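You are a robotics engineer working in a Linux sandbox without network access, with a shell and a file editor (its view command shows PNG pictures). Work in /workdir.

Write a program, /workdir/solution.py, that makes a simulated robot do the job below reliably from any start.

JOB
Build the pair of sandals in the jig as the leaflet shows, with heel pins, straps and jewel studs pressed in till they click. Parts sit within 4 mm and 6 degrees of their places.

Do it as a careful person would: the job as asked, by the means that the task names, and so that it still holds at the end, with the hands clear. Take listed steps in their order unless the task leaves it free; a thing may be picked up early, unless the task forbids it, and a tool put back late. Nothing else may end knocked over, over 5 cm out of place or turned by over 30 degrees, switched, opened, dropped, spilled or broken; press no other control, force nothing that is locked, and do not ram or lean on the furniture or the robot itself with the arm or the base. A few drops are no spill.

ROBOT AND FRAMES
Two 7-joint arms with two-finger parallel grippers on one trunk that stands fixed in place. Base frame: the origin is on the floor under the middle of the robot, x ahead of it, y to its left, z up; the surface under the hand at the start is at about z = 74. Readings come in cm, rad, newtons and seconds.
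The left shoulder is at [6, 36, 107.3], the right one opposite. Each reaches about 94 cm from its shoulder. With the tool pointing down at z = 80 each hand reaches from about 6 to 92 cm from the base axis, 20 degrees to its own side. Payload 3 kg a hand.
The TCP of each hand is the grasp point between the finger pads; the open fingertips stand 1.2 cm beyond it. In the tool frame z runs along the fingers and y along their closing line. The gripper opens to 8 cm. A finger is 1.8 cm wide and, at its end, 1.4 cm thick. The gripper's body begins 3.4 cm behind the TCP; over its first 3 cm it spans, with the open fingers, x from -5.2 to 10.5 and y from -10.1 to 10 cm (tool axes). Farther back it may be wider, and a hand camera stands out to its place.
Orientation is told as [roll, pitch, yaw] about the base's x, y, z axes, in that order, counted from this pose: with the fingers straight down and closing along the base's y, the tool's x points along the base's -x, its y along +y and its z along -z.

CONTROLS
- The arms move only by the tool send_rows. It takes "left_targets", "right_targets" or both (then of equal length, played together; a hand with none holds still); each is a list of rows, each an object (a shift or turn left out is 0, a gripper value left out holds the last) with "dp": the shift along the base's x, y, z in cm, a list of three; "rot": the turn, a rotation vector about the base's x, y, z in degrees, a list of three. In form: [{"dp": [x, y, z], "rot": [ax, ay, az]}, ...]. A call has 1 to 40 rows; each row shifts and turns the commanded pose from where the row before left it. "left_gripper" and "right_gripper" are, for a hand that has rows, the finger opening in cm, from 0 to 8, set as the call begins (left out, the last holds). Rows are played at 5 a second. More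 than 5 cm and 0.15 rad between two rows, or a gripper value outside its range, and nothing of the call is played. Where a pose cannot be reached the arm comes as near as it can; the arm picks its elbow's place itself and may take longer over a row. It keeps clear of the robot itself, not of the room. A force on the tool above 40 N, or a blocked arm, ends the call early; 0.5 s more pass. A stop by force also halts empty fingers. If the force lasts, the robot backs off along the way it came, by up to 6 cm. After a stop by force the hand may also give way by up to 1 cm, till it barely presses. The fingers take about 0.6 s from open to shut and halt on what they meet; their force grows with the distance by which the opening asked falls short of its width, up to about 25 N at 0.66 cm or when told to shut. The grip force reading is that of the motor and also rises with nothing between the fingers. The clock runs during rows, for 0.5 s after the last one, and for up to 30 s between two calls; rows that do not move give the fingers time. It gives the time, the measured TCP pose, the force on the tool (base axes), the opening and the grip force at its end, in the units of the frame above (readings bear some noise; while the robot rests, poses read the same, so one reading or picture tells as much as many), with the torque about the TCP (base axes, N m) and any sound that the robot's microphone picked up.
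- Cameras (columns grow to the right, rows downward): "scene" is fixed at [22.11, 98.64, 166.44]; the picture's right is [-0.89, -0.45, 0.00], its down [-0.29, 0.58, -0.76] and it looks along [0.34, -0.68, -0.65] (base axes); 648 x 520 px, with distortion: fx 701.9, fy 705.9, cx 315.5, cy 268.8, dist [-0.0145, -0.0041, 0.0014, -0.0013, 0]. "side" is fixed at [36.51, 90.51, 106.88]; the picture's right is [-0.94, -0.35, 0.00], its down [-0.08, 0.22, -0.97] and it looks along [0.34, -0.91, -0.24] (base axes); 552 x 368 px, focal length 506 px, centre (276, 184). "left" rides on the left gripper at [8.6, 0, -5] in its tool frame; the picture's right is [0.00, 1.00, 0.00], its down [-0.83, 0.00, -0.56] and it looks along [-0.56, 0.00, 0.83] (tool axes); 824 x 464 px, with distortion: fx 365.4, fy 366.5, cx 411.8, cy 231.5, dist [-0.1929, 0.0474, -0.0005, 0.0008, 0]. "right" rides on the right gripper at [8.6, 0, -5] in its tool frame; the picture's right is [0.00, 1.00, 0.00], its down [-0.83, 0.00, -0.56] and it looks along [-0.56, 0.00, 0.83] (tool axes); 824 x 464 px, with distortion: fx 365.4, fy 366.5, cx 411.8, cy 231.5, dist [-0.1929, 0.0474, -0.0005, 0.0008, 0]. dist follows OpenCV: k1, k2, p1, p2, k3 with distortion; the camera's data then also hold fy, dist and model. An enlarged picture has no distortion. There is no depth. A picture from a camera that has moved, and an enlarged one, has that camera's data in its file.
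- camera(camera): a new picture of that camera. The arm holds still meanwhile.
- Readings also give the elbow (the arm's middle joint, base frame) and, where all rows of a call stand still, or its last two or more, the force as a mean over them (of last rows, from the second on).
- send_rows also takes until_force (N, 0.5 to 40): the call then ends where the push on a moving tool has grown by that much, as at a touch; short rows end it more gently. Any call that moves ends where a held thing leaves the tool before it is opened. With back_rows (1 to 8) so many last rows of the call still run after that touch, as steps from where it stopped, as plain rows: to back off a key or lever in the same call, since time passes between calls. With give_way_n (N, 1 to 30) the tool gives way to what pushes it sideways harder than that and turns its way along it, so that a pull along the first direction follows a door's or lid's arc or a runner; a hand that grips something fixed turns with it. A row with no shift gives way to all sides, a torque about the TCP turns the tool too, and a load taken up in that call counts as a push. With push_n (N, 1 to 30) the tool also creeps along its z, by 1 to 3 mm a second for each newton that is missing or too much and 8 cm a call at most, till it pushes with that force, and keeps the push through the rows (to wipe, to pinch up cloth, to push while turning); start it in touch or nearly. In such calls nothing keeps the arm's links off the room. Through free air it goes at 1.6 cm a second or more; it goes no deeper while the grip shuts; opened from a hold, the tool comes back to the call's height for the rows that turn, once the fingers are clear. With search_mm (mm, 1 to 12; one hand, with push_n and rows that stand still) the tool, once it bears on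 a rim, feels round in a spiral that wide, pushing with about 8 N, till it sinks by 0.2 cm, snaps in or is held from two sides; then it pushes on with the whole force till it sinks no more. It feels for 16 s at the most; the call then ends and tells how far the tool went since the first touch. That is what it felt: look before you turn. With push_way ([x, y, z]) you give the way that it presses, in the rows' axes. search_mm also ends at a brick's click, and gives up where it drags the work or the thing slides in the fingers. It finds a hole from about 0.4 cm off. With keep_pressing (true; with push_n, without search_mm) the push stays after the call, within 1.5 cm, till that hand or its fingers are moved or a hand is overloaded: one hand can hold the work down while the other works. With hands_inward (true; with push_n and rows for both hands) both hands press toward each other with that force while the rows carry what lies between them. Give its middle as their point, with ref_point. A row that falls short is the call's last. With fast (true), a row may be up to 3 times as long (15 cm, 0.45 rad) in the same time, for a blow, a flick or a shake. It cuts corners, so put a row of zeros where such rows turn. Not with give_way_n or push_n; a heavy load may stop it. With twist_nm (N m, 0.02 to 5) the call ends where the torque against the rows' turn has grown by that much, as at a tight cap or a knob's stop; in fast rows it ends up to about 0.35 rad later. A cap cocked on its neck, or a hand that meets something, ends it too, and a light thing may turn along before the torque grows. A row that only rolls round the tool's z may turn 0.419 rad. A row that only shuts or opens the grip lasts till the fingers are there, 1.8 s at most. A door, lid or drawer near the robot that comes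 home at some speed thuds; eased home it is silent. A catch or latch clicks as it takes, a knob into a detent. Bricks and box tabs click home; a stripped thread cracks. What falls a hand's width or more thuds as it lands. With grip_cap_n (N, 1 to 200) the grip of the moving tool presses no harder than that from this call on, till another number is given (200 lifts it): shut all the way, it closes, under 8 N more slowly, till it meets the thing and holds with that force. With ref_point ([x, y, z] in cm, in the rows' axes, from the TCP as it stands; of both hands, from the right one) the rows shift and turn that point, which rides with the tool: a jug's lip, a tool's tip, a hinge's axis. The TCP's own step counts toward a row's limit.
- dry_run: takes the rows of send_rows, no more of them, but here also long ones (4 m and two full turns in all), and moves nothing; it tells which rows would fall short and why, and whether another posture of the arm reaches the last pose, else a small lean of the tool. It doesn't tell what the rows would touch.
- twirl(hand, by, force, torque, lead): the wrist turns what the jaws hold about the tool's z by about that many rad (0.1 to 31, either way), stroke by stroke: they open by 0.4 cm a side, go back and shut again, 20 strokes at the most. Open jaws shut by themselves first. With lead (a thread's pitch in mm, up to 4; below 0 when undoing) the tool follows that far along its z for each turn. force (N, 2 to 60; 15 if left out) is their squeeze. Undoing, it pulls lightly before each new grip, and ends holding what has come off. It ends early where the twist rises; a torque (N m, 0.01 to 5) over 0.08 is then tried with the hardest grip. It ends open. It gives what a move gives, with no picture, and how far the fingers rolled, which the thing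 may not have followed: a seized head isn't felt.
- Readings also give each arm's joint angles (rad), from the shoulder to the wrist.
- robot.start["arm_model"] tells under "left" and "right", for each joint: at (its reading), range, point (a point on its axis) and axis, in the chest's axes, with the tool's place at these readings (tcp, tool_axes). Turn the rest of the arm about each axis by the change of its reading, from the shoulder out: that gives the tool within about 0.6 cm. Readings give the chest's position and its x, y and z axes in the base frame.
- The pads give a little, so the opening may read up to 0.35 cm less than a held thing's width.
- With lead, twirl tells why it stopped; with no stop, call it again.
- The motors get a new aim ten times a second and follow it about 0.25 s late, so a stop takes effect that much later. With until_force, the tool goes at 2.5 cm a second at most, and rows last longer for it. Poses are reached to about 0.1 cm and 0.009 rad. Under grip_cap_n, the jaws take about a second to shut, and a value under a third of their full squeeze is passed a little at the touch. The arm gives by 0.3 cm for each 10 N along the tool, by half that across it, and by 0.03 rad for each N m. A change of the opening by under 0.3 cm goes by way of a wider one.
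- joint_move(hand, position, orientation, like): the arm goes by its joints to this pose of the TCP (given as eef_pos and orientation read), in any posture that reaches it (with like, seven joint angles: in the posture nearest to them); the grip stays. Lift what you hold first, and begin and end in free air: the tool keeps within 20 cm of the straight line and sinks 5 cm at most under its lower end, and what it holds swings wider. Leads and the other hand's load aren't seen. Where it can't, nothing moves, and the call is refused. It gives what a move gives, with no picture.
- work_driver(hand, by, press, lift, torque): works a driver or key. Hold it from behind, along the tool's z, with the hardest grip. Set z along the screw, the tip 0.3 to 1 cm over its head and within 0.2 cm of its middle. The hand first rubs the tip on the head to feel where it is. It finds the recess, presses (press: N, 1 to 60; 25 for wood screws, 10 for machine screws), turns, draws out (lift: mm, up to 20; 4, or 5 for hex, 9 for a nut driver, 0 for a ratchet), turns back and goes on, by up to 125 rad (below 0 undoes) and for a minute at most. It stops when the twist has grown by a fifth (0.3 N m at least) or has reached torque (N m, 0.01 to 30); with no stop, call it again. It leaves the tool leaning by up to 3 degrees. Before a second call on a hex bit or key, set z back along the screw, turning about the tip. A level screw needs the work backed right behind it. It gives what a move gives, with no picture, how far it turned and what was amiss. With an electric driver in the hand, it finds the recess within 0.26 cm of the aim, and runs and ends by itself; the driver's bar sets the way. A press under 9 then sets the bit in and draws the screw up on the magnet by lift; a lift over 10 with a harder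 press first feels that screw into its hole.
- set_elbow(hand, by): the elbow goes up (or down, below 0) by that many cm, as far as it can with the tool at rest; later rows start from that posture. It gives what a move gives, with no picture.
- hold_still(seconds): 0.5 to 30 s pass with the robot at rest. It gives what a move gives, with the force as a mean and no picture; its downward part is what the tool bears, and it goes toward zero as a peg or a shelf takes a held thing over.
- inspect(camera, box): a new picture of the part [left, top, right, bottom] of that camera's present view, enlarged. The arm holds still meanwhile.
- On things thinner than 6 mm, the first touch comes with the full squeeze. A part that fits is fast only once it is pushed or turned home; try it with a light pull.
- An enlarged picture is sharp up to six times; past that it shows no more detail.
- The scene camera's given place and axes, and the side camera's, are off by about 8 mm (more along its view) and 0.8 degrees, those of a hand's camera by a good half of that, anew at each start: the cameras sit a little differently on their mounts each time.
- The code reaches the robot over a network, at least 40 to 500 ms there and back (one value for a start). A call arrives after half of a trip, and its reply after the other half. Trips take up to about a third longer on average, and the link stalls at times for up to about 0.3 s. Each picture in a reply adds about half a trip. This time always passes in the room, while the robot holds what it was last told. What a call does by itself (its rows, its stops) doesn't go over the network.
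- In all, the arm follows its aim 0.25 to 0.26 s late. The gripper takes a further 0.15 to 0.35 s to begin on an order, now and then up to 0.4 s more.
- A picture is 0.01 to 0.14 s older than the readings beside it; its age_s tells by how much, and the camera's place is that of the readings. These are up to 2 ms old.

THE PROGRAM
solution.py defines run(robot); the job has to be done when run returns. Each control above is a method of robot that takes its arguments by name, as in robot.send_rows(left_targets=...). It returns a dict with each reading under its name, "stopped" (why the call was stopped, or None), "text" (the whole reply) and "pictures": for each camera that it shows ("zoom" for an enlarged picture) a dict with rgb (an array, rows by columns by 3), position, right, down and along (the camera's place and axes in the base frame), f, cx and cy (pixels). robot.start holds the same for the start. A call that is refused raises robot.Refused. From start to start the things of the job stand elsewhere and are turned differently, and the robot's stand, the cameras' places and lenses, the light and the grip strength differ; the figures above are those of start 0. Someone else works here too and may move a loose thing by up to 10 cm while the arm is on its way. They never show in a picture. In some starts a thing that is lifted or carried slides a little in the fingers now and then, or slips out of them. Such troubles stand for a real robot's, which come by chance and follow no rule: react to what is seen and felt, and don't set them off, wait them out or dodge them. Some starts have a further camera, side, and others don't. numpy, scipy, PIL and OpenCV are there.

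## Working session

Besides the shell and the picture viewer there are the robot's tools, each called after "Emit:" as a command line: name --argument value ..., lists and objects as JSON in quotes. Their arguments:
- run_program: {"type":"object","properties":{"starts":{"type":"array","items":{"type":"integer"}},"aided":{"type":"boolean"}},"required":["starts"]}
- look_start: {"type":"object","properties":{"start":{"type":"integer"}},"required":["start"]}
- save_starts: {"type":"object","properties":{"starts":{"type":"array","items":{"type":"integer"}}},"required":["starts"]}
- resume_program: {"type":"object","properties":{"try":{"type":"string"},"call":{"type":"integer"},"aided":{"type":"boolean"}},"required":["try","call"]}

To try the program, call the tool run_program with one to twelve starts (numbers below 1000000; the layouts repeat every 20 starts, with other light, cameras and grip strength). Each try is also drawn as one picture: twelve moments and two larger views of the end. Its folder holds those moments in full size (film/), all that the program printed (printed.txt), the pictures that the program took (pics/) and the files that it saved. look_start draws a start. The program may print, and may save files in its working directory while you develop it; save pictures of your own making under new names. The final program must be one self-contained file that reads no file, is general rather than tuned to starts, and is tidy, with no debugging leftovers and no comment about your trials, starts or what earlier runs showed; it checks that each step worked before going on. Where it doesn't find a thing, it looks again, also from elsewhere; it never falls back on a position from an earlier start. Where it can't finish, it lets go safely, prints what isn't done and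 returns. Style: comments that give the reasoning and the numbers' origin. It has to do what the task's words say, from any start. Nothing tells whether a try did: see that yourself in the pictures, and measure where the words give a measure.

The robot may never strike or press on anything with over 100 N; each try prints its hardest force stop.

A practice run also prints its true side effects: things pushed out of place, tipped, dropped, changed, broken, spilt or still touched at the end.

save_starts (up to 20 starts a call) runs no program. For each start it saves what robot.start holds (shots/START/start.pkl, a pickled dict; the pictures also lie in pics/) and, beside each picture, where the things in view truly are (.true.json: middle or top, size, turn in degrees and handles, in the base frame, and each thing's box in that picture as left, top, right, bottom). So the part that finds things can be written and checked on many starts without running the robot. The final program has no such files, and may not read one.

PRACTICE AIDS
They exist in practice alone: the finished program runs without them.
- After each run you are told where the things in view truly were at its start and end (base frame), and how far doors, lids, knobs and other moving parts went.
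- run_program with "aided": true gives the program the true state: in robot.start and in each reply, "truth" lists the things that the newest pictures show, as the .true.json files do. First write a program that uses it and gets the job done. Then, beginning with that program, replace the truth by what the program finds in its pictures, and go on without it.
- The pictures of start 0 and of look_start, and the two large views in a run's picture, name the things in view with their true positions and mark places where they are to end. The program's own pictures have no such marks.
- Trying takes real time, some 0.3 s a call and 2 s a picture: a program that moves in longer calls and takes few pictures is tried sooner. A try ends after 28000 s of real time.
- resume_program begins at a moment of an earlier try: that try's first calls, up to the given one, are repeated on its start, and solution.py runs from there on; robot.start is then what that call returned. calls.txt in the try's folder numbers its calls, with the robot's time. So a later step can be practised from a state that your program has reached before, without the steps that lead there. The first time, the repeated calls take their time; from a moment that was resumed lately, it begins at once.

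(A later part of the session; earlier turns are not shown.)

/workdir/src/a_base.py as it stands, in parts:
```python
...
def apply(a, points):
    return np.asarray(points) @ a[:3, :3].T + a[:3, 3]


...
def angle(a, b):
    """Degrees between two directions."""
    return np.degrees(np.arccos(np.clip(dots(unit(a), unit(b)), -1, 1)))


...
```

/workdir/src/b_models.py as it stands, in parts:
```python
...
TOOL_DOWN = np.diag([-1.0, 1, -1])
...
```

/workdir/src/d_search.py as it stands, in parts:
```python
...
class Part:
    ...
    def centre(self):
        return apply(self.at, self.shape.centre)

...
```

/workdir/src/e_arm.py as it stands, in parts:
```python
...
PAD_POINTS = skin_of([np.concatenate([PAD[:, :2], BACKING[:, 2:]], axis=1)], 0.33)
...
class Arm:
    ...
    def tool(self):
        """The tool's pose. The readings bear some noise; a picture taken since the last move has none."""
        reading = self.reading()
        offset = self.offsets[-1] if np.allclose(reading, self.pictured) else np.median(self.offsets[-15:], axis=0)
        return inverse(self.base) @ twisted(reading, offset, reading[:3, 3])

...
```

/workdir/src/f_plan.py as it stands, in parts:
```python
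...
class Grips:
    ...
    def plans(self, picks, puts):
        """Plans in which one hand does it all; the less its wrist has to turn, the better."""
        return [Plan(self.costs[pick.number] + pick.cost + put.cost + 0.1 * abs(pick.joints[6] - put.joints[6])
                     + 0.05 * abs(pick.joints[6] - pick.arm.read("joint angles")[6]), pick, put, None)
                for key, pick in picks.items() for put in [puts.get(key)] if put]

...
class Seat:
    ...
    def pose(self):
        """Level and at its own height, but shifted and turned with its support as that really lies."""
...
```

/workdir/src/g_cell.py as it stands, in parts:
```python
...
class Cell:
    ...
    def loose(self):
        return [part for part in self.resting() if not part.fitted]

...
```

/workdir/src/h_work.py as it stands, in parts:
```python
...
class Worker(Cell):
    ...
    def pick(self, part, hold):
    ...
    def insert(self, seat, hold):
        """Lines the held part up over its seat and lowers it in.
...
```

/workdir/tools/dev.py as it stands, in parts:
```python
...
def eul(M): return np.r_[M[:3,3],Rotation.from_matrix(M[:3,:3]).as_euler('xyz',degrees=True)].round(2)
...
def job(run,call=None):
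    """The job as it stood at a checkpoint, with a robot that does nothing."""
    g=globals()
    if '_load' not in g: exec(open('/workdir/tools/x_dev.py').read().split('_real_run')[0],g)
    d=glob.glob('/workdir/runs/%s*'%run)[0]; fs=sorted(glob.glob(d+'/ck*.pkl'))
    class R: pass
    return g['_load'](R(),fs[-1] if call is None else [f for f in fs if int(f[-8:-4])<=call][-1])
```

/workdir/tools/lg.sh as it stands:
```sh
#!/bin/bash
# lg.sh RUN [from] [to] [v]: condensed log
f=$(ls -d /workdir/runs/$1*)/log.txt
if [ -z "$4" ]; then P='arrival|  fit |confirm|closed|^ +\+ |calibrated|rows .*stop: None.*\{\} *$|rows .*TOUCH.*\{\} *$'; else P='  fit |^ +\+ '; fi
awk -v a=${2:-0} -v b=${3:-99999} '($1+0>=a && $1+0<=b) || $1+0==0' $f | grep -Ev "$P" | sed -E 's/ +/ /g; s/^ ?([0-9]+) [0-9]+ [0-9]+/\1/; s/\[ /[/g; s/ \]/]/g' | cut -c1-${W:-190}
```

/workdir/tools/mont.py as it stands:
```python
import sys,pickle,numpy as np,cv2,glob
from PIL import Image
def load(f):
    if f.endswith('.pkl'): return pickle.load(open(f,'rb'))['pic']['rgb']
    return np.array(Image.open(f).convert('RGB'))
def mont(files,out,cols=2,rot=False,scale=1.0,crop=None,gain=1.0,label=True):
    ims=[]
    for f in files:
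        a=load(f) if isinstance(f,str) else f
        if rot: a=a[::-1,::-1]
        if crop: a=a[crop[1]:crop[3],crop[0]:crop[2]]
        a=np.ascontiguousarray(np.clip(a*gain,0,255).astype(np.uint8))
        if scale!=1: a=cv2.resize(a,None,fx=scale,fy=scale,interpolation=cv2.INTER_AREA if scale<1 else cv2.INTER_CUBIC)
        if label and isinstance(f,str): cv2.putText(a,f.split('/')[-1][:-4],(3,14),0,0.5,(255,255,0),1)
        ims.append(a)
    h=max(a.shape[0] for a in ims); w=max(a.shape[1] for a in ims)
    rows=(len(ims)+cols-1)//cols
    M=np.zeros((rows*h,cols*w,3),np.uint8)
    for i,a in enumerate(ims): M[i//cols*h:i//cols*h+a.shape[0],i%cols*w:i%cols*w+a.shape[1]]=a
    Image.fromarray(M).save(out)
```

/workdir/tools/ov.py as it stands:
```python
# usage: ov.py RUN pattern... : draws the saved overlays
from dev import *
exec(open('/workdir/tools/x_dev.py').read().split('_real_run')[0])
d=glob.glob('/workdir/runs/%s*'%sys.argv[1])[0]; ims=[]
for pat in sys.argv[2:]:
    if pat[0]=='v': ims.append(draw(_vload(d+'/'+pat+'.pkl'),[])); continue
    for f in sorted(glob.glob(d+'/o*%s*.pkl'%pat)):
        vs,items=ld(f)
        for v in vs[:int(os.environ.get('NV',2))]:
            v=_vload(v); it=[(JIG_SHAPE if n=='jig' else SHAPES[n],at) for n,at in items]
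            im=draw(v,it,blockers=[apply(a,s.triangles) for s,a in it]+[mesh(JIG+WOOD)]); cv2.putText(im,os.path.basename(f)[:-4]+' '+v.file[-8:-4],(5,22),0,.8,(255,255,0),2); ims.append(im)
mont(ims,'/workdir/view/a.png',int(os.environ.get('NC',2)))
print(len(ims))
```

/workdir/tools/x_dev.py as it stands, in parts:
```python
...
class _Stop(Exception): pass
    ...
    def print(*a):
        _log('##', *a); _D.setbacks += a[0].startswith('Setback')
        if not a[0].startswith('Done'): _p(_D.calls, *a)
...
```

Emit:
run_program --starts '[20,24,31,33]' --aided true

```text
start 20: the program ran to its end; ended at 916 s after 439 calls; force stops 0; side effects: none; picture: runs/015_start20/film.png
truly, at the start (base frame, cm): heel tip middle [78.9, 6.4, 75.3], turned -14.0 degrees; pegged heel middle [73.5, 19.8, 76.6], turned 22.0 degrees; left slotted sole middle [57.1, 9.2, 76.7], turned -105.0 degrees; bent shank middle [63.0, 38.9, 75.2], turned 22.0 degrees; left footbed middle [61.1, 29.6, 77.2], turned 0.0 degrees; heel tip middle [79.3, -1.1, 75.3], turned 2.0 degrees; pegged heel middle [79.1, -10.7, 76.6], turned 2.0 degrees; right slotted sole middle [61.1, -14.5, 77.3], turned 0.0 degrees; bent shank middle [60.0, -37.8, 74.1], turned -174.0 degrees; right footbed middle [61.1, -25.6, 77.2], turned 0.0 degrees; padded heel pin middle [72.9, 3.8, 75.7], turned -174.0 degrees; tall silver strap middle [82.5, 32.2, 77.0], turned -75.0 degrees; low glitter strap middle [90.1, 30.7, 75.9], turned 28.0 degrees; jewel stud middle [77.6, 42.4, 74.8], turned -3.0 degrees; padded heel pin middle [89.9, -30.7, 74.9], turned 37.0 degrees; tall silver strap middle [93.8, -32.3, 76.8], turned 97.0 degrees
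truly, at the end (base frame, cm): heel tip middle [52.4, 7.0, 75.7], turned 0.0 degrees; pegged heel middle [52.3, 7.0, 77.6], turned 0.0 degrees; left slotted sole middle [61.1, 7.0, 77.1], turned 0.0 degrees; bent shank middle [55.8, 7.0, 77.6], turned 0.0 degrees; left footbed middle [61.1, 7.0, 77.6], turned 0.0 degrees; heel tip middle [52.4, -3.0, 75.7], turned 0.0 degrees; pegged heel middle [52.3, -3.1, 77.6], turned 0.0 degrees; right slotted sole middle [61.1, -3.0, 77.1], turned 1.0 degrees; bent shank middle [55.8, -3.0, 77.6], turned 1.0 degrees; right footbed middle [61.1, -3.1, 77.6], turned 0.0 degrees; padded heel pin middle [52.7, 7.0, 77.7], turned -176.0 degrees; tall silver strap middle [82.5, 32.2, 77.0], turned -75.0 degrees; low glitter strap middle [90.1, 30.7, 75.9], turned 28.0 degrees; jewel stud middle [77.6, 42.4, 74.8], turned -3.0 degrees; padded heel pin middle [89.9, -30.7, 74.9], turned 37.0 degrees; tall silver strap middle [93.8, -32.3, 76.8], turned 97.0 degrees
178 Setback: the heel doesn't lie as it did
387 Setback: there is no clear way for the right hand
426 Setback: the right hand didn't arrive (out of reach)
439 Setback: the left hand didn't arrive (out of reach)

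start 24: the program ran to its end; ended at 979 s after 395 calls; force stops 0; side effects: none; picture: runs/015_start24/film.png
truly, at the start (base frame, cm): heel tip middle [78.5, 1.5, 75.3], turned 133.0 degrees; pegged heel middle [62.8, 15.0, 76.6], turned -71.0 degrees; left slotted sole middle [58.5, 1.1, 76.6], turned 160.0 degrees; bent shank middle [73.4, 36.9, 74.3], turned 68.0 degrees; left footbed middle [61.1, 24.6, 77.2], turned 0.0 degrees; heel tip middle [76.0, -7.0, 75.3], turned 31.0 degrees; pegged heel middle [79.2, -14.8, 76.6], turned 52.0 degrees; right slotted sole middle [61.1, -19.5, 77.3], turned 0.0 degrees; bent shank middle [46.9, -20.9, 74.1], turned 85.0 degrees; right footbed middle [61.1, -30.6, 77.2], turned 0.0 degrees; padded heel pin middle [71.1, 15.7, 75.7], turned 46.0 degrees; tall silver strap middle [59.6, 33.9, 77.0], turned 156.0 degrees; low glitter strap middle [79.8, 13.1, 76.3], turned 67.0 degrees; jewel stud middle [81.0, 29.7, 75.2], turned -2.0 degrees; padded heel pin middle [83.6, -42.3, 74.9], turned 5.0 degrees; tall silver strap middle [53.8, -12.2, 77.6], turned -102.0 degrees
truly, at the end (base frame, cm): heel tip middle [52.3, -7.9, 75.7], turned 0.0 degrees; pegged heel middle [52.3, 2.1, 77.6], turned 0.0 degrees; left slotted sole middle [61.1, 2.1, 77.1], turned 0.0 degrees; bent shank middle [55.7, 2.1, 77.6], turned 0.0 degrees; left footbed middle [61.1, 2.2, 77.6], turned 0.0 degrees; heel tip middle [52.3, 2.0, 75.7], turned 0.0 degrees; pegged heel middle [52.2, -7.9, 77.6], turned 0.0 degrees; right slotted sole middle [61.0, -8.0, 77.1], turned -1.0 degrees; bent shank middle [55.7, -8.0, 77.6], turned -1.0 degrees; right footbed middle [61.1, -8.0, 77.6], turned -1.0 degrees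; padded heel pin middle [43.8, 28.2, 74.9], turned -91.0 degrees; tall silver strap middle [59.6, 33.9, 77.0], turned 156.0 degrees; low glitter strap middle [79.8, 13.1, 76.3], turned 67.0 degrees; jewel stud middle [81.0, 29.7, 75.2], turned -2.0 degrees; padded heel pin middle [83.6, -42.3, 74.9], turned 5.0 degrees; tall silver strap middle [43.5, 14.0, 76.8], turned 0.0 degrees
377 Setback: there is no clear way for the right hand
383 Setback: there is no clear way for the right hand
389 Setback: there is no clear way for the right hand
395 Setback: there is no clear way for the right hand

start 31: the program ran to its end; ended at 588 s after 281 calls; force stops 1, the hardest at 40 N; side effects: none; picture: runs/015_start31/film.png
truly, at the start (base frame, cm): heel tip middle [79.0, 10.6, 75.3], turned -7.0 degrees; pegged heel middle [79.0, 21.4, 76.6], turned 10.0 degrees; left slotted sole middle [60.2, 7.1, 76.6], turned -137.0 degrees; bent shank middle [49.2, 48.1, 74.1], turned -178.0 degrees; left footbed middle [61.1, 34.6, 77.2], turned 0.0 degrees; heel tip middle [80.3, 3.1, 75.3], turned 2.0 degrees; pegged heel middle [79.6, -4.7, 76.6], turned 5.0 degrees; right slotted sole middle [61.1, -9.5, 77.3], turned 0.0 degrees; bent shank middle [83.7, -17.7, 74.6], turned -6.0 degrees; right footbed middle [61.1, -20.6, 77.2], turned 0.0 degrees; padded heel pin middle [70.1, 23.1, 75.7], turned 141.0 degrees; tall silver strap middle [73.6, 46.4, 77.0], turned -63.0 degrees; low glitter strap middle [93.2, 35.0, 75.9], turned 86.0 degrees; jewel stud middle [66.3, 48.3, 74.8], turned 104.0 degrees; padded heel pin middle [93.6, -23.1, 74.9], turned 17.0 degrees; tall silver strap middle [67.9, -29.2, 77.2], turned 120.0 degrees
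truly, at the end (base frame, cm): heel tip middle [52.3, 12.1, 75.7], turned 0.0 degrees; pegged heel middle [52.3, 12.1, 77.6], turned 0.0 degrees; left slotted sole middle [61.1, 12.1, 77.1], turned 0.0 degrees; bent shank middle [43.8, 23.9, 74.1], turned 90.0 degrees; left footbed middle [61.1, 34.6, 77.2], turned 0.0 degrees; heel tip middle [52.4, 2.0, 75.7], turned 0.0 degrees; pegged heel middle [52.3, 2.0, 77.6], turned 0.0 degrees; right slotted sole middle [61.1, 2.0, 77.1], turned 0.0 degrees; bent shank middle [83.7, -17.7, 74.6], turned -6.0 degrees; right footbed middle [61.1, -20.6, 77.2], turned 0.0 degrees; padded heel pin middle [70.1, 23.1, 75.7], turned 141.0 degrees; tall silver strap middle [73.6, 46.4, 77.0], turned -63.0 degrees; low glitter strap middle [93.2, 35.0, 75.9], turned 86.0 degrees; jewel stud middle [66.3, 48.3, 74.8], turned 104.0 degrees; padded heel pin middle [93.6, -23.1, 74.9], turned 17.0 degrees; tall silver strap middle [67.9, -29.2, 77.2], turned 120.0 degrees
228 Setback: the shank slipped out of the left hand
269 Setback: there is no clear way for the right hand
280 Setback: the shank slipped out of the left hand
281 Setback: the left hand didn't arrive (stopped in row 1 (left hand): the held thing left the tool; the commanded pose is now the measured one)

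start 33: the program ran to its end; ended at 329 s after 163 calls; force stops 0; side effects: none; picture: runs/015_start33/film.png
truly, at the start (base frame, cm): heel tip middle [72.8, 19.2, 75.3], turned 115.0 degrees; pegged heel middle [88.1, 43.9, 76.2], turned -87.0 degrees; left slotted sole middle [53.9, 2.1, 76.7], turned 121.0 degrees; bent shank middle [46.9, 43.7, 74.3], turned -70.0 degrees; left footbed middle [61.1, 29.6, 77.2], turned 0.0 degrees; heel tip middle [80.2, -5.2, 75.3], turned -2.0 degrees; pegged heel middle [60.3, 20.7, 76.6], turned 147.0 degrees; right slotted sole middle [61.1, -14.5, 77.3], turned 0.0 degrees; bent shank middle [73.1, -38.9, 74.1], turned 8.0 degrees; right footbed middle [61.1, -25.6, 77.2], turned 0.0 degrees; padded heel pin middle [67.4, 6.5, 75.7], turned -168.0 degrees; tall silver strap middle [91.2, 29.4, 76.8], turned 167.0 degrees; low glitter strap middle [67.4, 43.5, 75.9], turned 12.0 degrees; jewel stud middle [85.0, 38.0, 74.8], turned -83.0 degrees; padded heel pin middle [78.6, -13.1, 75.3], turned 99.0 degrees; tall silver strap middle [82.2, -30.7, 77.0], turned -111.0 degrees
truly, at the end (base frame, cm): heel tip middle [52.3, 6.9, 75.7], turned -1.0 degrees; pegged heel middle [88.1, 43.9, 76.2], turned -87.0 degrees; left slotted sole middle [39.6, -15.1, 75.8], turned -90.0 degrees; bent shank middle [46.9, 43.7, 74.3], turned -70.0 degrees; left footbed middle [61.1, 29.6, 77.2], turned 0.0 degrees; heel tip middle [52.3, -3.3, 75.9], turned 1.0 degrees; pegged heel middle [60.3, 20.7, 76.6], turned 147.0 degrees; right slotted sole middle [61.1, -14.5, 77.3], turned 0.0 degrees; bent shank middle [73.1, -38.9, 74.1], turned 8.0 degrees; right footbed middle [61.1, -25.6, 77.2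], turned 0.0 degrees; padded heel pin middle [43.5, 18.7, 74.9], turned -92.0 degrees; tall silver strap middle [91.2, 29.4, 76.8], turned 167.0 degrees; low glitter strap middle [67.4, 43.5, 75.9], turned 12.0 degrees; jewel stud middle [85.0, 38.0, 74.8], turned -83.0 degrees; padded heel pin middle [78.6, -13.1, 75.3], turned 99.0 degrees; tall silver strap middle [82.2, -30.7, 77.0], turned -111.0 degrees
54 Setback: the left sole slipped out of the left hand
147 Setback: the heel tip slipped out of the right hand
148 Setback: the right hand didn't arrive (stopped in row 1 (right hand): the held thing left the tool; the commanded pose is now the measured one)
163 Setback: the right hand didn't arrive (out of reach)
```

```bash
cd /workdir; tools/lg.sh 015_start20 325 440 | cut -c1-230; echo ======; tools/lg.sh 015_start24 360 384 | cut -c1-200
```

```text
326 load 0.93 [0. 0. -0.] [-0.12 0.26 -0.08] ['v111', 'v112']
326 support [-0.02 5.07 4.81 -0.26 -0.13 -0.46] part [0.03 4.93 7.36 -0.23 -0.13 -0.34]
331 let go at [-0.05 5.12 5.45 -0. -0.23 -0.28]
335 seat [0.05 0.1] [-0.03 5.09 5.42 0.11 -0.25 -0.37] wanted [-0.02 5.08 5.4 0. 0. -0.46]
335 ## Done: left footbed of the left sandal
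337 PLAN right footbed [-0.04 -27.59 5.06 0.06 -0.01 -0.02] -> right footbed of the right sandal 0.6 r w5.5/6.5 th0 lean0 yaw179 c0.0 | r w5.5/6.5 th0 lean0 yaw-179 c0.0 
346 load 0.87 [-0.04 0.02 0.02] [-0.18 -0.07 -0.1] ['v116']
350 load 0.91 [0.06 0.02 -0.03] [0.22 0.07 -0.05] ['v117', 'v118']
350 support [0.04 -5.13 4.81 0.17 -0.13 0.46] part [0.03 -5.17 7.47 0.14 -0.04 0.5]
355 let go at [0.04 -5.17 5.43 -0.16 -0.23 0.49]
359 seat [0.08 0.1] [-0.02 -5.18 5.42 -0.17 -0.24 0.5] wanted [0.04 -5.13 5.4 0. 0. 0.46]
359 ## Done: right footbed of the right sandal
361 PLAN pin [-10.93 38.73 1.72 70.87 -14.2 -92.89] -> None 0.6 l w3.4/4.4 th89 lean18 yaw-7 c0.2 | l w3.4/4.4 th89 lean18 yaw0 c0.2 
369 load 0.96 [-0.05 0.03 0.05] [-0. 0.07 -0.25] ['v122']
371 let go at [-10.89 17.15 1.66 71.35 -14.11 -85.11]
377 examined pin [-10.89 17.15 1.61 70.98 -14.21 -85.02] 0.00 -> pin [-10.9 17.13 1.73 69.78 -23.63 -81.51] 0.93 True ['v122', 'v123', 'v124']
379 PLAN pin [-10.9 17.13 1.73 69.78 -23.63 -81.51] -> pin of the left sandal 3.8 r w3.4/4.4 th36 lean35 yaw-179 c1.3 | r w3.4/4.4 th36 lean36 yaw179 c2.2 
387 load 0.63 [-0.05 -0.03 -0.14] [-0.6 -3.39 0.41] ['v126']
387 ## Setback: there is no clear way for the right hand
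389 let go at [-10.82 -22.97 1.82 69.16 -28.78 -109.39]
395 examined pin [-10.82 -22.98 1.6 68.96 -28.32 -109.3] 0.00 -> pin [-10.63 -23.17 1.68 69.55 -23.6 -111.9] 0.93 True ['v126', 'v127', 'v128']
396 PLAN pin [-10.63 -23.17 1.68 69.55 -23.6 -111.9] -> pin of the left sandal 4.1 r w3.4/4.4 th18 lean53 yaw149 c2.9 | r w3.4/4.4 th18 lean18 yaw59 c0.6 
406 load 0.66 [-0.23 0.03 0.12] [0.41 -0.63 -0.13] ['v130']
410 load 0.83 [0.17 0.01 -0.14] [-1.05 0.52 0.33] ['v131', 'v132']
410 support [0.05 5.09 5.48 -0.02 -0.09 -0.3] part [-0.21 5.03 12.28 -0.21 -1.2 175.04]
415 let go at [0.07 5.14 7.83 -0.17 0.19 175.04]
419 seat [0.21 1.98] [0.08 5. 7.84 1.42 -0.55 175.03] wanted [0.04 5.1 5.9 0. 0. -0.3]
424 rows right 10 {'push_n': 20} stop: None F [-7.3, -6.3, 20.8] op 0.0 {'heard': 'snap'} 
426 ## Setback: the right hand didn't arrive (out of reach)
432 examined pin [0.08 5. 7.84 1.42 -0.55 175.03] 0.00 -> pin [0.01 5.08 5.93 -0.86 0.54 169.21] 0.79 True ['v134', 'v135', 'v136']
439 ## Setback: the left hand didn't arrive (out of reach)
439 stopped by config
439 end, cpu 272 rss 771
======
360 PLAN pin [19.95 17.2 2.18 8.27 78.31 -35.98] -> None 1.8 l w3.4/4.4 th72 lean6 yaw-44 c0.3 | l w3.4/4.4 th72 lean0 yaw180 c0.9 
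367 load 0.98 [-0.04 0.02 0.01] [0.17 0.47 -0.52] ['v114']
369 let go at [-10.9 31.06 1.79 0.61 71.4 -179.44]
375 examined pin [-10.9 31.05 1.61 0. 71.58 179.98] 0.00 -> pin [-10.73 31.09 1.72 -14.62 70.87 166.64] 0.85 True ['v114', 'v115', 'v116']
377 PLAN pin [-10.73 31.09 1.72 -14.62 70.87 166.64] -> pin of the left sandal 4.5 r w3.4/4.4 th36 lean35 yaw-177 c1.9 | r w3.4/4.4 th36 lean36 yaw-149 c2.1 
377 ## Setback: there is no clear way for the right hand
381 examined pin [-10.73 31.09 1.72 -14.62 70.87 166.64] 0.00 -> pin [-10.74 31.07 1.71 -0.01 71.49 -177.85] 0.85 True ['v116', 'v117', 'v118']
383 PLAN pin [-10.74 31.07 1.71 -0.01 71.49 -177.85] -> pin of the left sandal 5.2 r w3.4/4.4 th36 lean35 yaw-177 c2.6 | r w3.4/4.4 th36 lean36 yaw-179 c2.0 
383 ## Setback: there is no clear way for the right hand
```

```bash
cd /workdir && tools/lg.sh 015_start31 215 281 | cut -c1-230; echo ======; tools/lg.sh 015_start33 35 170 | cut -c1-200
```

```text
215 seat [0.1 0.12] [0.04 -5.04 4.82 0.34 -0.26 0.33] wanted [0.08 -5.01 4.8 0. 0. 0.03]
215 ## Done: right sole of the right sandal
219 examined shank [0.17 41.24 0.65 0.03 -17.66 -177.66] 0.83 -> shank [0.19 41.24 0.67 -0.01 -17.59 -177.73] 0.79 True ['v074', 'v075', 'v076']
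221 PLAN shank [0.19 41.24 0.67 -0.01 -17.59 -177.73] -> shank of the left sandal 4.5 l w1.5/1.9 th8 lean8 yaw2 c1.1 | l w1.5/1.9 th8 lean8 yaw179 c1.5 
228 rows left 6 {'until_force': 15} stop: stopped in row 6 (left hand): the held thing left the tool; the commanded pose is now the measured one F [-0.9, -0.1, -0.4] op 0.03 {} 
228 ## Setback: the shank slipped out of the left hand
233 examined right sole [0.04 -5.04 4.82 0.34 -0.26 0.33] 0.00 -> right sole [0.03 -5.02 4.81 0.02 -0.05 0.38] 0.88 True ['v077', 'v078', 'v079']
237 examined left sole [0.01 5.11 4.78 -0.15 -0.2 -0.14] 0.00 -> left sole [0.06 5.12 4.81 0.04 -0.05 -0.26] 0.91 True ['v079', 'v080', 'v081']
245 search [-21.25 22.65] [15.71 59.61] ['v082', 'v083', 'v084', 'v085'] 
245 ## Done: left sole of the left sandal
245 ## Done: right sole of the right sandal
251 examined shank [0.33 41.19 0.64 0.01 -17.55 -178.58] 0.86 -> shank [0.32 41.19 0.67 0.03 -17.52 -178.58] 0.69 True ['v086', 'v087', 'v088']
252 PLAN shank [0.32 41.19 0.67 0.03 -17.52 -178.58] -> None 2.5 l w1.5/1.9 th17 lean0 yaw1 c1.1 | l w1.5/2.5 th17 lean0 yaw-120 c0.9 
259 load 0.85 [-0.16 -0.01 0.09] [0.64 -0.46 0.15] ['v090']
261 let go at [-8.84 13.43 0.69 -0.02 -17.72 89.79]
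267 examined shank [-8.84 13.43 0.59 -0. -17.63 89.78] 0.00 -> shank [-8.82 13.58 0.67 0.01 -17.61 90.25] 0.79 True ['v090', 'v091', 'v092']
269 PLAN shank [-8.82 13.58 0.67 0.01 -17.61 90.25] -> None 1.8 r w1.5/2.5 th17 lean0 yaw90 c1.1 | r w1.5/2.5 th17 lean0 yaw60 c0.4 
269 ## Setback: there is no clear way for the right hand
273 examined shank [-8.82 13.58 0.67 0.01 -17.61 90.25] 0.00 -> shank [-8.81 13.6 0.7 -0.19 -17.44 90.26] 0.81 True ['v092', 'v093', 'v094']
274 PLAN shank [-8.81 13.6 0.7 -0.19 -17.44 90.26] -> shank of the left sandal 3.7 l w1.5/1.9 th0 lean17 yaw-89 c1.5 | l w1.5/2.5 th0 lean0 yaw179 c0.6 
278 rows left 7 {'until_force': 5} stop: stopped in row 7 (left hand): the force on the tool passed its limit at 40 N (the readings are from after the stop); the commanded pose is now the me
279 rows left 3 {'left_gripper': 0.0} stop: None F [0.0, -0.7, 0.4] op 1.44 {'stops so far': '1, the hardest at 40 N'} 
280 rows left 6 {'until_force': 15} stop: None F [0.9, 0.5, -0.4] op 0.0 {'stops so far': '1, the hardest at 40 N'} 
280 ## Setback: the shank slipped out of the left hand
281 rows left 3 {} stop: stopped in row 1 (left hand): the held thing left the tool; the commanded pose is now the measured one F [-0.5, 0.1, 0.3] op 0.0 {'stops so far': '1, the hardest at 
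281 ## Setback: the left hand didn't arrive (stopped in row 1 (left hand): the held thing left the tool; the commanded pose is now the measured one)
281 stopped by config
281 end, cpu 203 rss 778
======
37 examined stud [32.33 35.97 0.51 -3.4 10.34 6.4] 0.70 -> stud [32.42 36.04 0.66 0.01 0.03 1.62] 0.99 True ['v022', 'v023', 'v024']
43 search [-6.5 -46.81] [5.59 -34.73] ['v025', 'v026', 'v027'] 
45 PLAN left sole [5.64 -7.35 1.69 -0.25 -17.62 120.5] -> None 1.5 l w5.6/6.6 th17 lean0 yaw-59 c0.3 | l w5.6/6.6 th17 lean0 yaw-90 c0.9 
53 load 0.94 [-0.04 -0.02 -0.05] [-0.01 -0.22 0.01] ['v029']
54 rows left 11 {} stop: stopped in row 6 (left hand): the held thing left the tool; the commanded pose is now the measured one F [-2.5, 1.2, 1.3] op 0.0 {} 
54 ## Setback: the left sole slipped out of the left hand
62 search [-27.5 -24.18] [22.04 25.36] ['v030', 'v031', 'v032', 'v033'] 
63 PLAN pin [14.42 6.4 2.41 -27.38 69.03 72.46] -> None 0.5 l w3.4/4.4 th81 lean9 yaw-78 c0.1 | l w3.4/4.4 th81 lean9 yaw0 c0.1 
73 load 0.97 [0.03 0.06 -0.1] [-0.08 -0.36 -0.5] ['v035']
75 let go at [-11.19 16.83 2.11 -37.4 66.26 140.04]
81 examined pin [-11.19 16.83 1.61 -37.85 66.41 139.63] 0.00 -> pin [-11.01 16.73 1.74 -14.59 70.85 166.06] 0.81 True ['v035', 'v036', 'v037']
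83 PLAN left sole [5.47 -8.38 2.19 -0.15 -14.4 117.35] -> None 1.4 r w5.6/6.6 th0 lean14 yaw-62 c0.4 | r w5.6/6.6 th0 lean17 yaw90 c0.7 
92 load 0.95 [-0.02 -0.06 0.05] [0.33 -0.26 0.25] ['v039']
94 let go at [-12.98 -8.44 1.2 0.21 -17.48 -90.03]
100 examined left sole [-12.98 -8.44 0.83 0. -17.32 -89.96] 0.00 -> left sole [-12.96 -8.48 1.39 0.11 -13.98 -90.13] 0.92 True ['v039', 'v040', 'v041']
102 PLAN heel tip [20.1 17.47 0.43 0.02 -0.08 114.99] -> heel tip of the left sandal 0.8 l w3.0/4.0 th0 lean0 yaw24 c0.0 | l w3.0/4.0 th0 lean0 yaw-90 c0.0 
111 load 0.99 [-0.01 0.1 -0.05] [-0.72 0.52 -0.35] ['v043']
115 load 0.97 [-0.04 0. 0.04] [-0.43 -0.44 -0.17] ['v044', 'v045']
115 support [-0.02 -0.04 0.01 -0. -0.01 0.] part [0.06 5.28 2.87 -0.29 -0.11 0.24]
118 let go at [-0.05 4.9 0.88 0.15 -0.04 -0.3]
122 seat [0.08 0.05] [-0.04 4.91 0.85 0.07 -0.26 -0.46] wanted [-0.02 4.96 0.81 -0. -0.01 0.]
122 ## Done: heel tip of the left sandal
124 PLAN heel tip [27.88 -7.22 0.34 -0.02 0.04 -2.28] -> heel tip of the right sandal 2.5 r w0.6/1.6 th8 lean8 yaw-27 c0.1 | r w0.6/1.6 th8 lean8 yaw-25 c0.5 
134 load 0.98 [-0.18 0.05 -0.16] [0.69 -2.9 0.09] ['v049']
138 load 0.97 [0.02 -0.01 -0.07] [-0.76 -0.63 1.13] ['v050', 'v051']
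138 support [-0.01 0. 0.03 -0.01 0.02 0.01] part [0.04 -4.54 2.68 0.44 -0.89 -1.07]
146 load 0.98 [-0.1 -0.09 0.01] [0.44 -2.3 4.77] ['v052', 'v053']
146 support [-0.02 -0.02 0.03 -0.01 0. 0.] part [-0.1 -5.12 2.41 -0.55 -1.69 -4.91]
147 ## Setback: the heel tip slipped out of the right hand
148 rows right 12 {} stop: stopped in row 1 (right hand): the held thing left the tool; the commanded pose is now the measured one F [-0.6, -0.2, 1.7] op 0.0 {} 
148 ## Setback: the right hand didn't arrive (stopped in row 1 (right hand): the held thing left the tool; the commanded pose is now the measured one)
153 examined heel tip [-0.04 4.91 0.85 0.07 -0.26 -0.46] 0.00 -> heel tip [-0.04 4.96 0.92 0.07 0.03 -0.63] 0.92 True ['v053', 'v054', 'v055']
161 search [-16.8 -20.67] [14.36 10.49] ['v056', 'v057', 'v058', 'v059'] 
161 ## Done: heel tip of the left sandal
163 ## Setback: the right hand didn't arrive (out of reach)
163 stopped by config
163 end, cpu 154 rss 771
```

```bash
cd /workdir && W=260 tools/lg.sh 015_start31 221 228 v | grep -v "^$" | cut -c1-250; W=330 tools/lg.sh 015_start31 274 281 v; echo; grep -n "^ *278" runs/015_start31/log.txt | cut -c1-700;  echo ======; tools/lg.sh 015_start33 124 163 v | cut -c1-200
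```

```text
221 PLAN shank [0.19 41.24 0.67 -0.01 -17.59 -177.73] -> shank of the left sandal 4.5 l w1.5/1.9 th8 lean8 yaw2 c1.1 | l w1.5/1.9 th8 lean8 yaw179 c1.5 
222 rows left 7 {'left_gripper': 1.94} stop: None F [0.4, -0.1, -0.5] op 1.96 {} 
222 arrival [0.07 -0.01 0.02 0.26 0.07 0.11]
223 confirm [-0. -0.07 -0.] [0. 0. 0.01]
224 rows left 4 {} stop: None F [0.1, -0.4, 0.3] op 1.96 {} 
224 arrival [-0.07 0.02 -0.02 0.25 0.14 0.11]
225 rows left 7 {'until_force': 5} stop: stopped in row 7 (left hand): TOUCH F [0.5, 1.2, -1.0] op 1.92 {} 
225 arrival [-0. -0.02 -0.09 -0.35 0.03 -0.46]
226 rows left 2 {} stop: None F [-0.1, 0.5, 0.4] op 1.95 {} 
226 arrival [-0. -0.02 0.04 -0.03 -0.38 0.11]
227 rows left 3 {'left_gripper': 0.0} stop: None F [-0.1, -0.5, -0.1] op 1.45 {} 
227 closed 1.45 of 1.50 grip 26.4 off [-0. -0.02 -0.09 0.25 0.02 0.11]
228 rows left 6 {'until_force': 15} stop: stopped in row 6 (left hand): the held thing left the tool; the commanded pose is now the measured one F [-0.9, -0.1, -0.4] op 0.03 {} 
228 ## Setback: the shank slipped out of the left hand
274 PLAN shank [-8.81 13.6 0.7 -0.19 -17.44 90.26] -> shank of the left sandal 3.7 l w1.5/1.9 th0 lean17 yaw-89 c1.5 | l w1.5/2.5 th0 lean0 yaw179 c0.6 
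275 rows left 12 {'left_gripper': 1.94} stop: None F [0.1, 1.3, 0.2] op 1.99 {} 
275 arrival [-0.01 -0.13 -0.06 -0.2 -0.09 -0.13]
276 confirm [0.17 0.17 -0.07] [-0.01 -0.02 -0.01]
277 rows left 4 {} stop: None F [-0.1, 0.2, -0.9] op 1.99 {} 
277 arrival [-0.05 0.03 0.12 0.03 0.12 -0.09]
278 rows left 7 {'until_force': 5} stop: stopped in row 7 (left hand): the force on the tool passed its limit at 40 N (the readings are from after the stop); the commanded pose is now the measured one F [0.6, -0.1, -0.4] op 1.99 {'stops so far': '1, the hardest at 40 N'} 
278 arrival [0.02 -0.03 -0.15 0.14 -0.05 0.3]
279 rows left 3 {'left_gripper': 0.0} stop: None F [0.0, -0.7, 0.4] op 1.44 {'stops so far': '1, the hardest at 40 N'} 
279 closed 1.44 of 1.50 grip 25.8 off [0.02 -0.03 -0.15 0.19 -0.05 0.3]
280 rows left 6 {'until_force': 15} stop: None F [0.9, 0.5, -0.4] op 0.0 {'stops so far': '1, the hardest at 40 N'} 
280 ## Setback: the shank slipped out of the left hand
281 rows left 3 {} stop: stopped in row 1 (left hand): the held thing left the tool; the commanded pose is now the measured one F [-0.5, 0.1, 0.3] op 0.0 {'stops so far': '1, the hardest at 40 N'} 
281 arrival [-0.46 -0.03 1.43 -0.06 0. 0.]
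281 ## Setback: the left hand didn't arrive (stopped in row 1 (left hand): the held thing left the tool; the commanded pose is now the measured one)
281 stopped by config
281 end, cpu 203 rss 778

489: 278  583  827       rows left 7 {'until_force': 5} stop: stopped in row 7 (left hand): the force on the tool passed its limit at 40 N (the readings are from after the stop); the commanded pose is now the measured one F [0.6, -0.1, -0.4] op 1.99 {'stops so far': '1, the hardest at 40 N'} 
490: 278  583  827          arrival [ 0.02 -0.03 -0.15  0.14 -0.05  0.3 ]
======
124 PLAN heel tip [27.88 -7.22 0.34 -0.02 0.04 -2.28] -> heel tip of the right sandal 2.5 r w0.6/1.6 th8 lean8 yaw-27 c0.1 | r w0.6/1.6 th8 lean8 yaw-25 c0.5 
125 rows right 24 {'right_gripper': 1.6} stop: None F [0.0, -0.4, 0.8] op 1.61 {} 
125 arrival [-0.09 -0.01 -0.12 0.09 -0.04 0.08]
126 confirm [-0.08 0.01 -0.04] [0. -0.01 0.02]
127 rows right 4 {} stop: None F [-0.1, 0.0, 0.5] op 1.61 {} 
127 arrival [0.04 -0.09 0.1 -0.06 -0.02 -0.06]
128 rows right 7 {'until_force': 5} stop: None F [0.6, 0.3, -0.4] op 1.61 {} 
128 arrival [-0.21 -0.09 -0.04 -0.06 -0.02 -0.06]
129 rows right 2 {} stop: None F [-0.2, 1.2, 0.6] op 1.61 {} 
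129 arrival [-0.01 -0.02 -0.09 -0.06 -0.02 -0.06]
130 rows right 2 {} stop: None F [0.6, 0.3, 0.8] op 1.61 {} 
130 arrival [0.06 0.06 0.01 0.01 -0.02 0.39]
131 rows right 2 {} stop: None F [-0.4, -1.2, 0.0] op 1.61 {} 
131 arrival [-0.08 0.06 0.03 -0.01 -0.02 -0.06]
132 rows right 3 {'right_gripper': 0.0} stop: None F [1.0, -0.9, 1.9] op 0.49 {} 
132 closed 0.49 of 0.60 grip 24.2 off [-0.1 0.05 -0.02 -0.01 -0.02 -0.06]
133 rows right 6 {'until_force': 15} stop: None F [0.2, 0.2, 0.5] op 0.49 {} 
133 arrival [0.22 0.04 0.07 0. 0. 0.]
134 load 0.98 [-0.18 0.05 -0.16] [0.69 -2.9 0.09] ['v049']
135 rows right 10 {} stop: None F [0.8, 0.4, -0.4] op 0.49 {} 
135 arrival [0.09 0.41 0.09 0.16 -0.07 -0.01]
136 rows left 19 {'left_gripper': 8.0} stop: None F [0.5, -0.5, -0.1] op 7.96 {} 
136 arrival [0.01 -0.06 -0.14 0.25 -0.01 -0.06]
138 load 0.97 [0.02 -0.01 -0.07] [-0.76 -0.63 1.13] ['v050', 'v051']
138 support [-0.01 0. 0.03 -0.01 0.02 0.01] part [0.04 -4.54 2.68 0.44 -0.89 -1.07]
139 rows right 3 {} stop: None F [0.2, 0.6, 0.3] op 0.49 {} 
139 arrival [-0.15 -0.26 -0.1 -0.08 0.09 0.15]
140 rows right 2 {} stop: None F [0.2, 0.4, -0.7] op 0.49 {} 
140 arrival [0.09 -0.06 0.05 0.17 -0.02 -0.3]
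141 rows right 2 {} stop: None F [0.1, 0.6, 0.5] op 0.49 {} 
141 arrival [-0.05 0.03 0.04 0.17 -0.02 -0.3]
142 rows right 2 {} stop: None F [0.3, -0.7, 0.4] op 0.49 {} 
142 arrival [-0.14 -0.05 -0.07 -0.19 0.26 0.21]
143 rows right 8 {'until_force': 5} stop: None F [-0.2, -0.8, 3.7] op 0.48 {} 
143 arrival [-0.07 -0.05 -0.29 0.1 -0.42 0.15]
144 rows right 4 {} stop: None F [0.3, 0.5, 0.1] op 0.51 {} 
144 arrival [0.11 -0.03 0.35 -0.08 0.49 0.15]
146 load 0.98 [-0.1 -0.09 0.01] [0.44 -2.3 4.77] ['v052', 'v053']
146 support [-0.02 -0.02 0.03 -0.01 0. 0.] part [-0.1 -5.12 2.41 -0.55 -1.69 -4.91]
147 rows right 2 {} stop: None F [-0.6, -0.3, -0.8] op 0.0 {} 
147 ## Setback: the heel tip slipped out of the right hand
148 rows right 12 {} stop: stopped in row 1 (right hand): the held thing left the tool; the commanded pose is now the measured one F [-0.6, -0.2, 1.7] op 0.0 {} 
148 arrival [-7.54 41. 19.29 0.71 -3.56 18.91]
148 ## Setback: the right hand didn't arrive (stopped in row 1 (right hand): the held thing left the tool; the commanded pose is now the measured one)
149 rows right 12 {} stop: None F [-0.4, 0.4, 0.4] op 0.0 {} 
149 arrival [-0.3 0.42 0.1 0. -0.17 0.01]
150 rows left 14 {'left_gripper': 8.0} stop: None F [-0.3, -0.1, 0.5] op 7.96 {} 
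150 arrival [-0.06 -0. -0.12 -0.15 -0.03 -0.12]
152 rows left 19 {'left_gripper': 8.0} stop: None F [-0.8, 0.1, -0.4] op 7.96 {} 
152 arrival [-0.07 -0.07 0.02 0.12 -0.14 0.]
153 examined heel tip [-0.04 4.91 0.85 0.07 -0.26 -0.46] 0.00 -> heel tip [-0.04 4.96 0.92 0.07 0.03 -0.63] 0.92 True ['v053', 'v054', 'v055']
154 rows left 12 {'left_gripper': 8.0} stop: None F [0.2, 0.7, -0.1] op 7.96 {} 
154 arrival [0.1 -0.06 0.07 -0.17 -0.08 0.21]
156 rows left 19 {'left_gripper': 8.0} stop: None F [0.8, 0.1, -0.4] op 7.96 {} 
156 arrival [0.15 0.09 -0.04 -0.04 -0.04 0.06]
158 rows left 11 {'left_gripper': 8.0} stop: None F [-0.1, -0.8, -1.0] op 7.96 {} 
158 arrival [0.01 0.18 0.06 0.17 0.04 0.02]
160 rows left 20 {'left_gripper': 8.0} stop: None F [-0.5, 0.8, -0.5] op 7.96 {} 
160 arrival [0.02 0.08 0.03 -0.33 -0.4 -0.19]
161 search [-16.8 -20.67] [14.36 10.49] ['v056', 'v057', 'v058', 'v059'] 
161 ## Done: heel tip of the left sandal
162 rows left 12 {} stop: None F [-0.7, -0.1, -0.7] op 7.96 {} 
162 arrival [-0.34 0.09 0.22 0.09 0.32 0.28]
163 rows right 11 {'right_gripper': 0.0} stop: None F [0.4, 0.8, 0.4] op 0.0 {} 
163 arrival [0.67 -0.05 0.18 -0. 0.12 -0.09]
163 ## Setback: the right hand didn't arrive (out of reach)
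163 stopped by config
163 end, cpu 154 rss 771
```

```bash
cd /workdir && tools/lg.sh 015_start20 406 440 v | cut -c1-200; python tools/ov.py 015_start31 0225_confirm 0276_confirm 0259_load v090
```

```text
406 load 0.66 [-0.23 0.03 0.12] [0.41 -0.63 -0.13] ['v130']
407 rows right 20 {} stop: None F [-0.7, 0.4, -0.2] op 3.16 {} 
407 arrival [0.06 0.14 0.06 -0.2 -0.23 -0.46]
408 rows left 9 {'left_gripper': 8.0} stop: None F [0.5, 0.1, -0.1] op 7.98 {} 
408 arrival [-0.01 0. 0.14 0.16 0.08 0.16]
410 load 0.83 [0.17 0.01 -0.14] [-1.05 0.52 0.33] ['v131', 'v132']
410 support [0.05 5.09 5.48 -0.02 -0.09 -0.3] part [-0.21 5.03 12.28 -0.21 -1.2 175.04]
411 rows right 3 {} stop: None F [0.0, 0.1, 1.0] op 3.16 {} 
411 arrival [0.04 -0.03 -0.07 0.25 0.05 -0.07]
412 rows right 2 {} stop: None F [1.1, 0.3, -0.3] op 3.16 {} 
412 arrival [0.07 0.11 0.04 -0.33 0.05 0.1]
413 rows right 2 {} stop: None F [0.2, 1.3, -0.2] op 3.16 {} 
413 arrival [-0.04 0.01 -0.05 0.23 0.11 -0.12]
414 rows right 17 {'until_force': 5} stop: stopped in row 7 (right hand): TOUCH F [-0.5, -0.3, -0.1] op 3.16 {} 
414 arrival [-0.97 0. -2.95 0.23 0.11 -0.12]
415 rows right 12 {'until_force': 15} stop: stopped in row 10 (right hand): TOUCH F [0.0, -0.6, -0.7] op 3.16 {} 
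415 arrival [-0.5 -0.02 -1.37 0.1 -0.24 -0.01]
415 let go at [0.07 5.14 7.83 -0.17 0.19 175.04]
416 rows right 3 {'right_gripper': 4.38} stop: None F [0.4, -0.6, 0.5] op 4.39 {} 
417 rows right 6 {} stop: None F [0.0, 0.3, 0.0] op 4.39 {} 
417 arrival [0.02 -0.06 -0.14 0. 0. 0.]
419 seat [0.21 1.98] [0.08 5. 7.84 1.42 -0.55 175.03] wanted [0.04 5.1 5.9 0. 0. -0.3]
420 rows right 4 {'right_gripper': 0.0} stop: None F [0.3, 0.4, 0.4] op 0.0 {} 
420 arrival [0.04 0.03 -0.02 -0.4 -0.02 -0.18]
421 rows right 3 {} stop: None F [1.1, -0.1, 0.5] op 0.0 {} 
421 arrival [-0.04 0.04 0.17 0.12 0.09 0.28]
422 rows right 11 {'until_force': 5} stop: stopped in row 5 (right hand): TOUCH F [-0.2, -0.2, -0.5] op 0.0 {} 
422 arrival [0.02 -0.01 -2.27 0.12 0.09 0.28]
423 rows right 10 {'push_n': 12} stop: None F [-1.9, -2.3, 9.6] op 0.0 {} 
424 rows right 10 {'push_n': 20} stop: None F [-7.3, -6.3, 20.8] op 0.0 {'heard': 'snap'} 
425 rows right 10 {'push_n': 30} stop: None F [-11.8, -7.7, 29.3] op 0.0 {} 
426 rows right 4 {} stop: None F [0.5, -0.4, 0.0] op 0.0 {} 
426 arrival [-0.04 -0. 1.46 -0.06 0.11 -0.11]
426 ## Setback: the right hand didn't arrive (out of reach)
427 rows right 3 {} stop: None F [0.7, 0.3, 0.6] op 0.0 {} 
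427 arrival [0.01 0.02 0.02 -0. 0.06 -0.]
428 rows right 13 {} stop: None F [0.0, -0.4, -1.1] op 0.0 {} 
428 arrival [-0.1 -0.04 0.06 -0.24 -0.19 -0.08]
429 rows left 7 {'left_gripper': 8.0} stop: None F [-0.2, -0.5, 0.6] op 7.98 {} 
429 arrival [-0. 0.26 0.03 0.03 -0.1 0.16]
431 rows left 16 {'left_gripper': 8.0} stop: None F [0.7, -1.0, 0.2] op 7.98 {} 
431 arrival [-0.19 0.22 0.03 0.03 0.29 0.02]
432 examined pin [0.08 5. 7.84 1.42 -0.55 175.03] 0.00 -> pin [0.01 5.08 5.93 -0.86 0.54 169.21] 0.79 True ['v134', 'v135', 'v136']
433 rows left 7 {'left_gripper': 0.0} stop: None F [0.6, 0.5, 0.4] op 0.0 {} 
433 arrival [-0.08 -0.01 -0.24 0.17 -0. -0.15]
434 rows left 3 {} stop: None F [-0.8, 0.8, 0.4] op 0.0 {} 
434 arrival [0.09 -0.06 0.16 0.17 -0.12 -0.15]
435 rows left 5 {'until_force': 5} stop: stopped in row 4 (left hand): TOUCH F [0.3, -0.5, -0.8] op 0.0 {} 
435 arrival [-0.02 0.03 -0.4 0. 0.11 0.26]
436 rows left 10 {'push_n': 12} stop: None F [-5.2, 1.6, 11.4] op 0.0 {} 
437 rows left 10 {'push_n': 20} stop: None F [-5.9, 2.0, 20.0] op 0.0 {} 
438 rows left 10 {'push_n': 30} stop: None F [-10.1, 3.5, 30.5] op 0.0 {} 
439 rows left 4 {} stop: None F [-0.1, 1.1, -0.5] op 0.0 {} 
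439 arrival [-0.03 -0.2 1.37 0.11 -0.29 -0.]
439 ## Setback: the left hand didn't arrive (out of reach)
439 stopped by config
439 end, cpu 272 rss 771
3
```

```bash
cd /workdir && cat >> tools/dev.py <<'EOF'
def hd(h): return '%s w%.1f/%.1f th%d lean%d yaw%d c%.1f g%s'%(h.arm.hand[0],h.width,h.opening,angle(h.grip[:3,2],-Z),angle(h.tool[:3,2],-Z),eul(h.tool@pose(rotation=TOOL_DOWN))[5],h.cost,h.grip[:3,3].round(2))
EOF
cat > /tmp/t.py <<'EOF'
import sys; sys.path.insert(0,'/workdir/tools')
from dev import *
for call in (219,273):
    j=job('015_start31',call)
    seat=[s for s in j.seats if not s.part][0]; print(seat)
    p=max([p for p in j.loose() if p.name=='shank'],key=lambda p:p.centre()[1]); print(eul(p.at),len(p.failures))
    for pl,g in j.plans(p,seat,False): print(round(pl.cost,1),hd(pl.pick),'|',hd(pl.put),str(g), 'tipz %.2f'%apply(pl.pick.tool,PAD_POINTS+.75*Y)[:,2].min())
EOF
OMP_NUM_THREADS=1 python /tmp/t.py; python tools/ov.py 015_start31 0223_confirm 0276_confirm 0259_load v090
```

```text
shank of the left sandal
[   0.19   41.24    0.67   -0.01  -17.59 -177.73] 0
4.5 l w1.5/1.9 th8 lean8 yaw2 c1.1 g[3.47 0.   0.96] | l w1.5/1.9 th8 lean8 yaw179 c1.5 g[3.47 0.   0.96] shank of the left sandal tipz 1.31
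5.2 l w1.5/1.9 th17 lean0 yaw-177 c1.3 g[3.64 0.   0.92] | l w1.5/1.9 th17 lean17 yaw0 c1.8 g[3.64 0.   0.92] shank of the left sandal tipz 1.39
2.9 l w1.5/1.9 th26 lean9 yaw2 c1.2 g[2.14 0.   0.75] | l w1.5/2.5 th26 lean9 yaw-120 c1.2 g[2.14 0.   0.75] None tipz 0.71
3.7 l w1.5/1.9 th36 lean18 yaw-177 c1.9 g[2.24 0.   0.69] | l w1.5/2.5 th36 lean18 yaw-60 c1.0 g[2.24 0.   0.69] None tipz 0.64
shank of the left sandal
[ -8.82  13.58   0.67   0.01 -17.61  90.25] 1
2.2 l w1.5/2.5 th17 lean0 yaw-89 c0.5 g[2.09 0.   0.98] | l w1.5/2.5 th17 lean0 yaw60 c1.1 g[2.09 0.   0.98] None tipz 0.98
2.5 r w1.5/2.5 th17 lean0 yaw90 c1.8 g[2.03 0.   0.79] | r w1.5/2.5 th17 lean0 yaw60 c0.4 g[2.03 0.   0.79] None tipz 0.79
2.7 l w1.5/2.5 th26 lean9 yaw90 c0.6 g[3.73 0.   0.72] | l w1.5/2.5 th26 lean9 yaw60 c0.7 g[3.73 0.   0.72] None tipz 1.16
4.2 r w1.5/2.5 th26 lean9 yaw-89 c2.4 g[2.3  0.   1.06] | r w1.5/2.5 th26 lean9 yaw-120 c0.9 g[2.3  0.   1.06] None tipz 1.05
4.5 l w1.5/1.9 th0 lean17 yaw-89 c1.5 g[3.3  0.   0.97] | l w1.5/2.5 th0 lean17 yaw120 c1.6 g[3.3  0.   0.97] None tipz 1.23
4.8 r w1.5/1.9 th0 lean17 yaw90 c2.1 g[3.3  0.   0.97] | r w1.5/2.5 th0 lean17 yaw60 c1.3 g[3.3  0.   0.97] None tipz 1.23
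6.0 l w1.5/1.9 th0 lean17 yaw90 c2.9 g[3.3  0.   0.97] | l w1.5/2.5 th0 lean17 yaw-60 c1.6 g[3.3  0.   0.97] None tipz 1.23
6.5 r w1.5/1.9 th8 lean26 yaw-89 c3.0 g[-0.17  0.    1.17] | r w1.5/1.9 th8 lean26 yaw90 c2.1 g[-0.17  0.    1.17] None tipz 0.36
4
```

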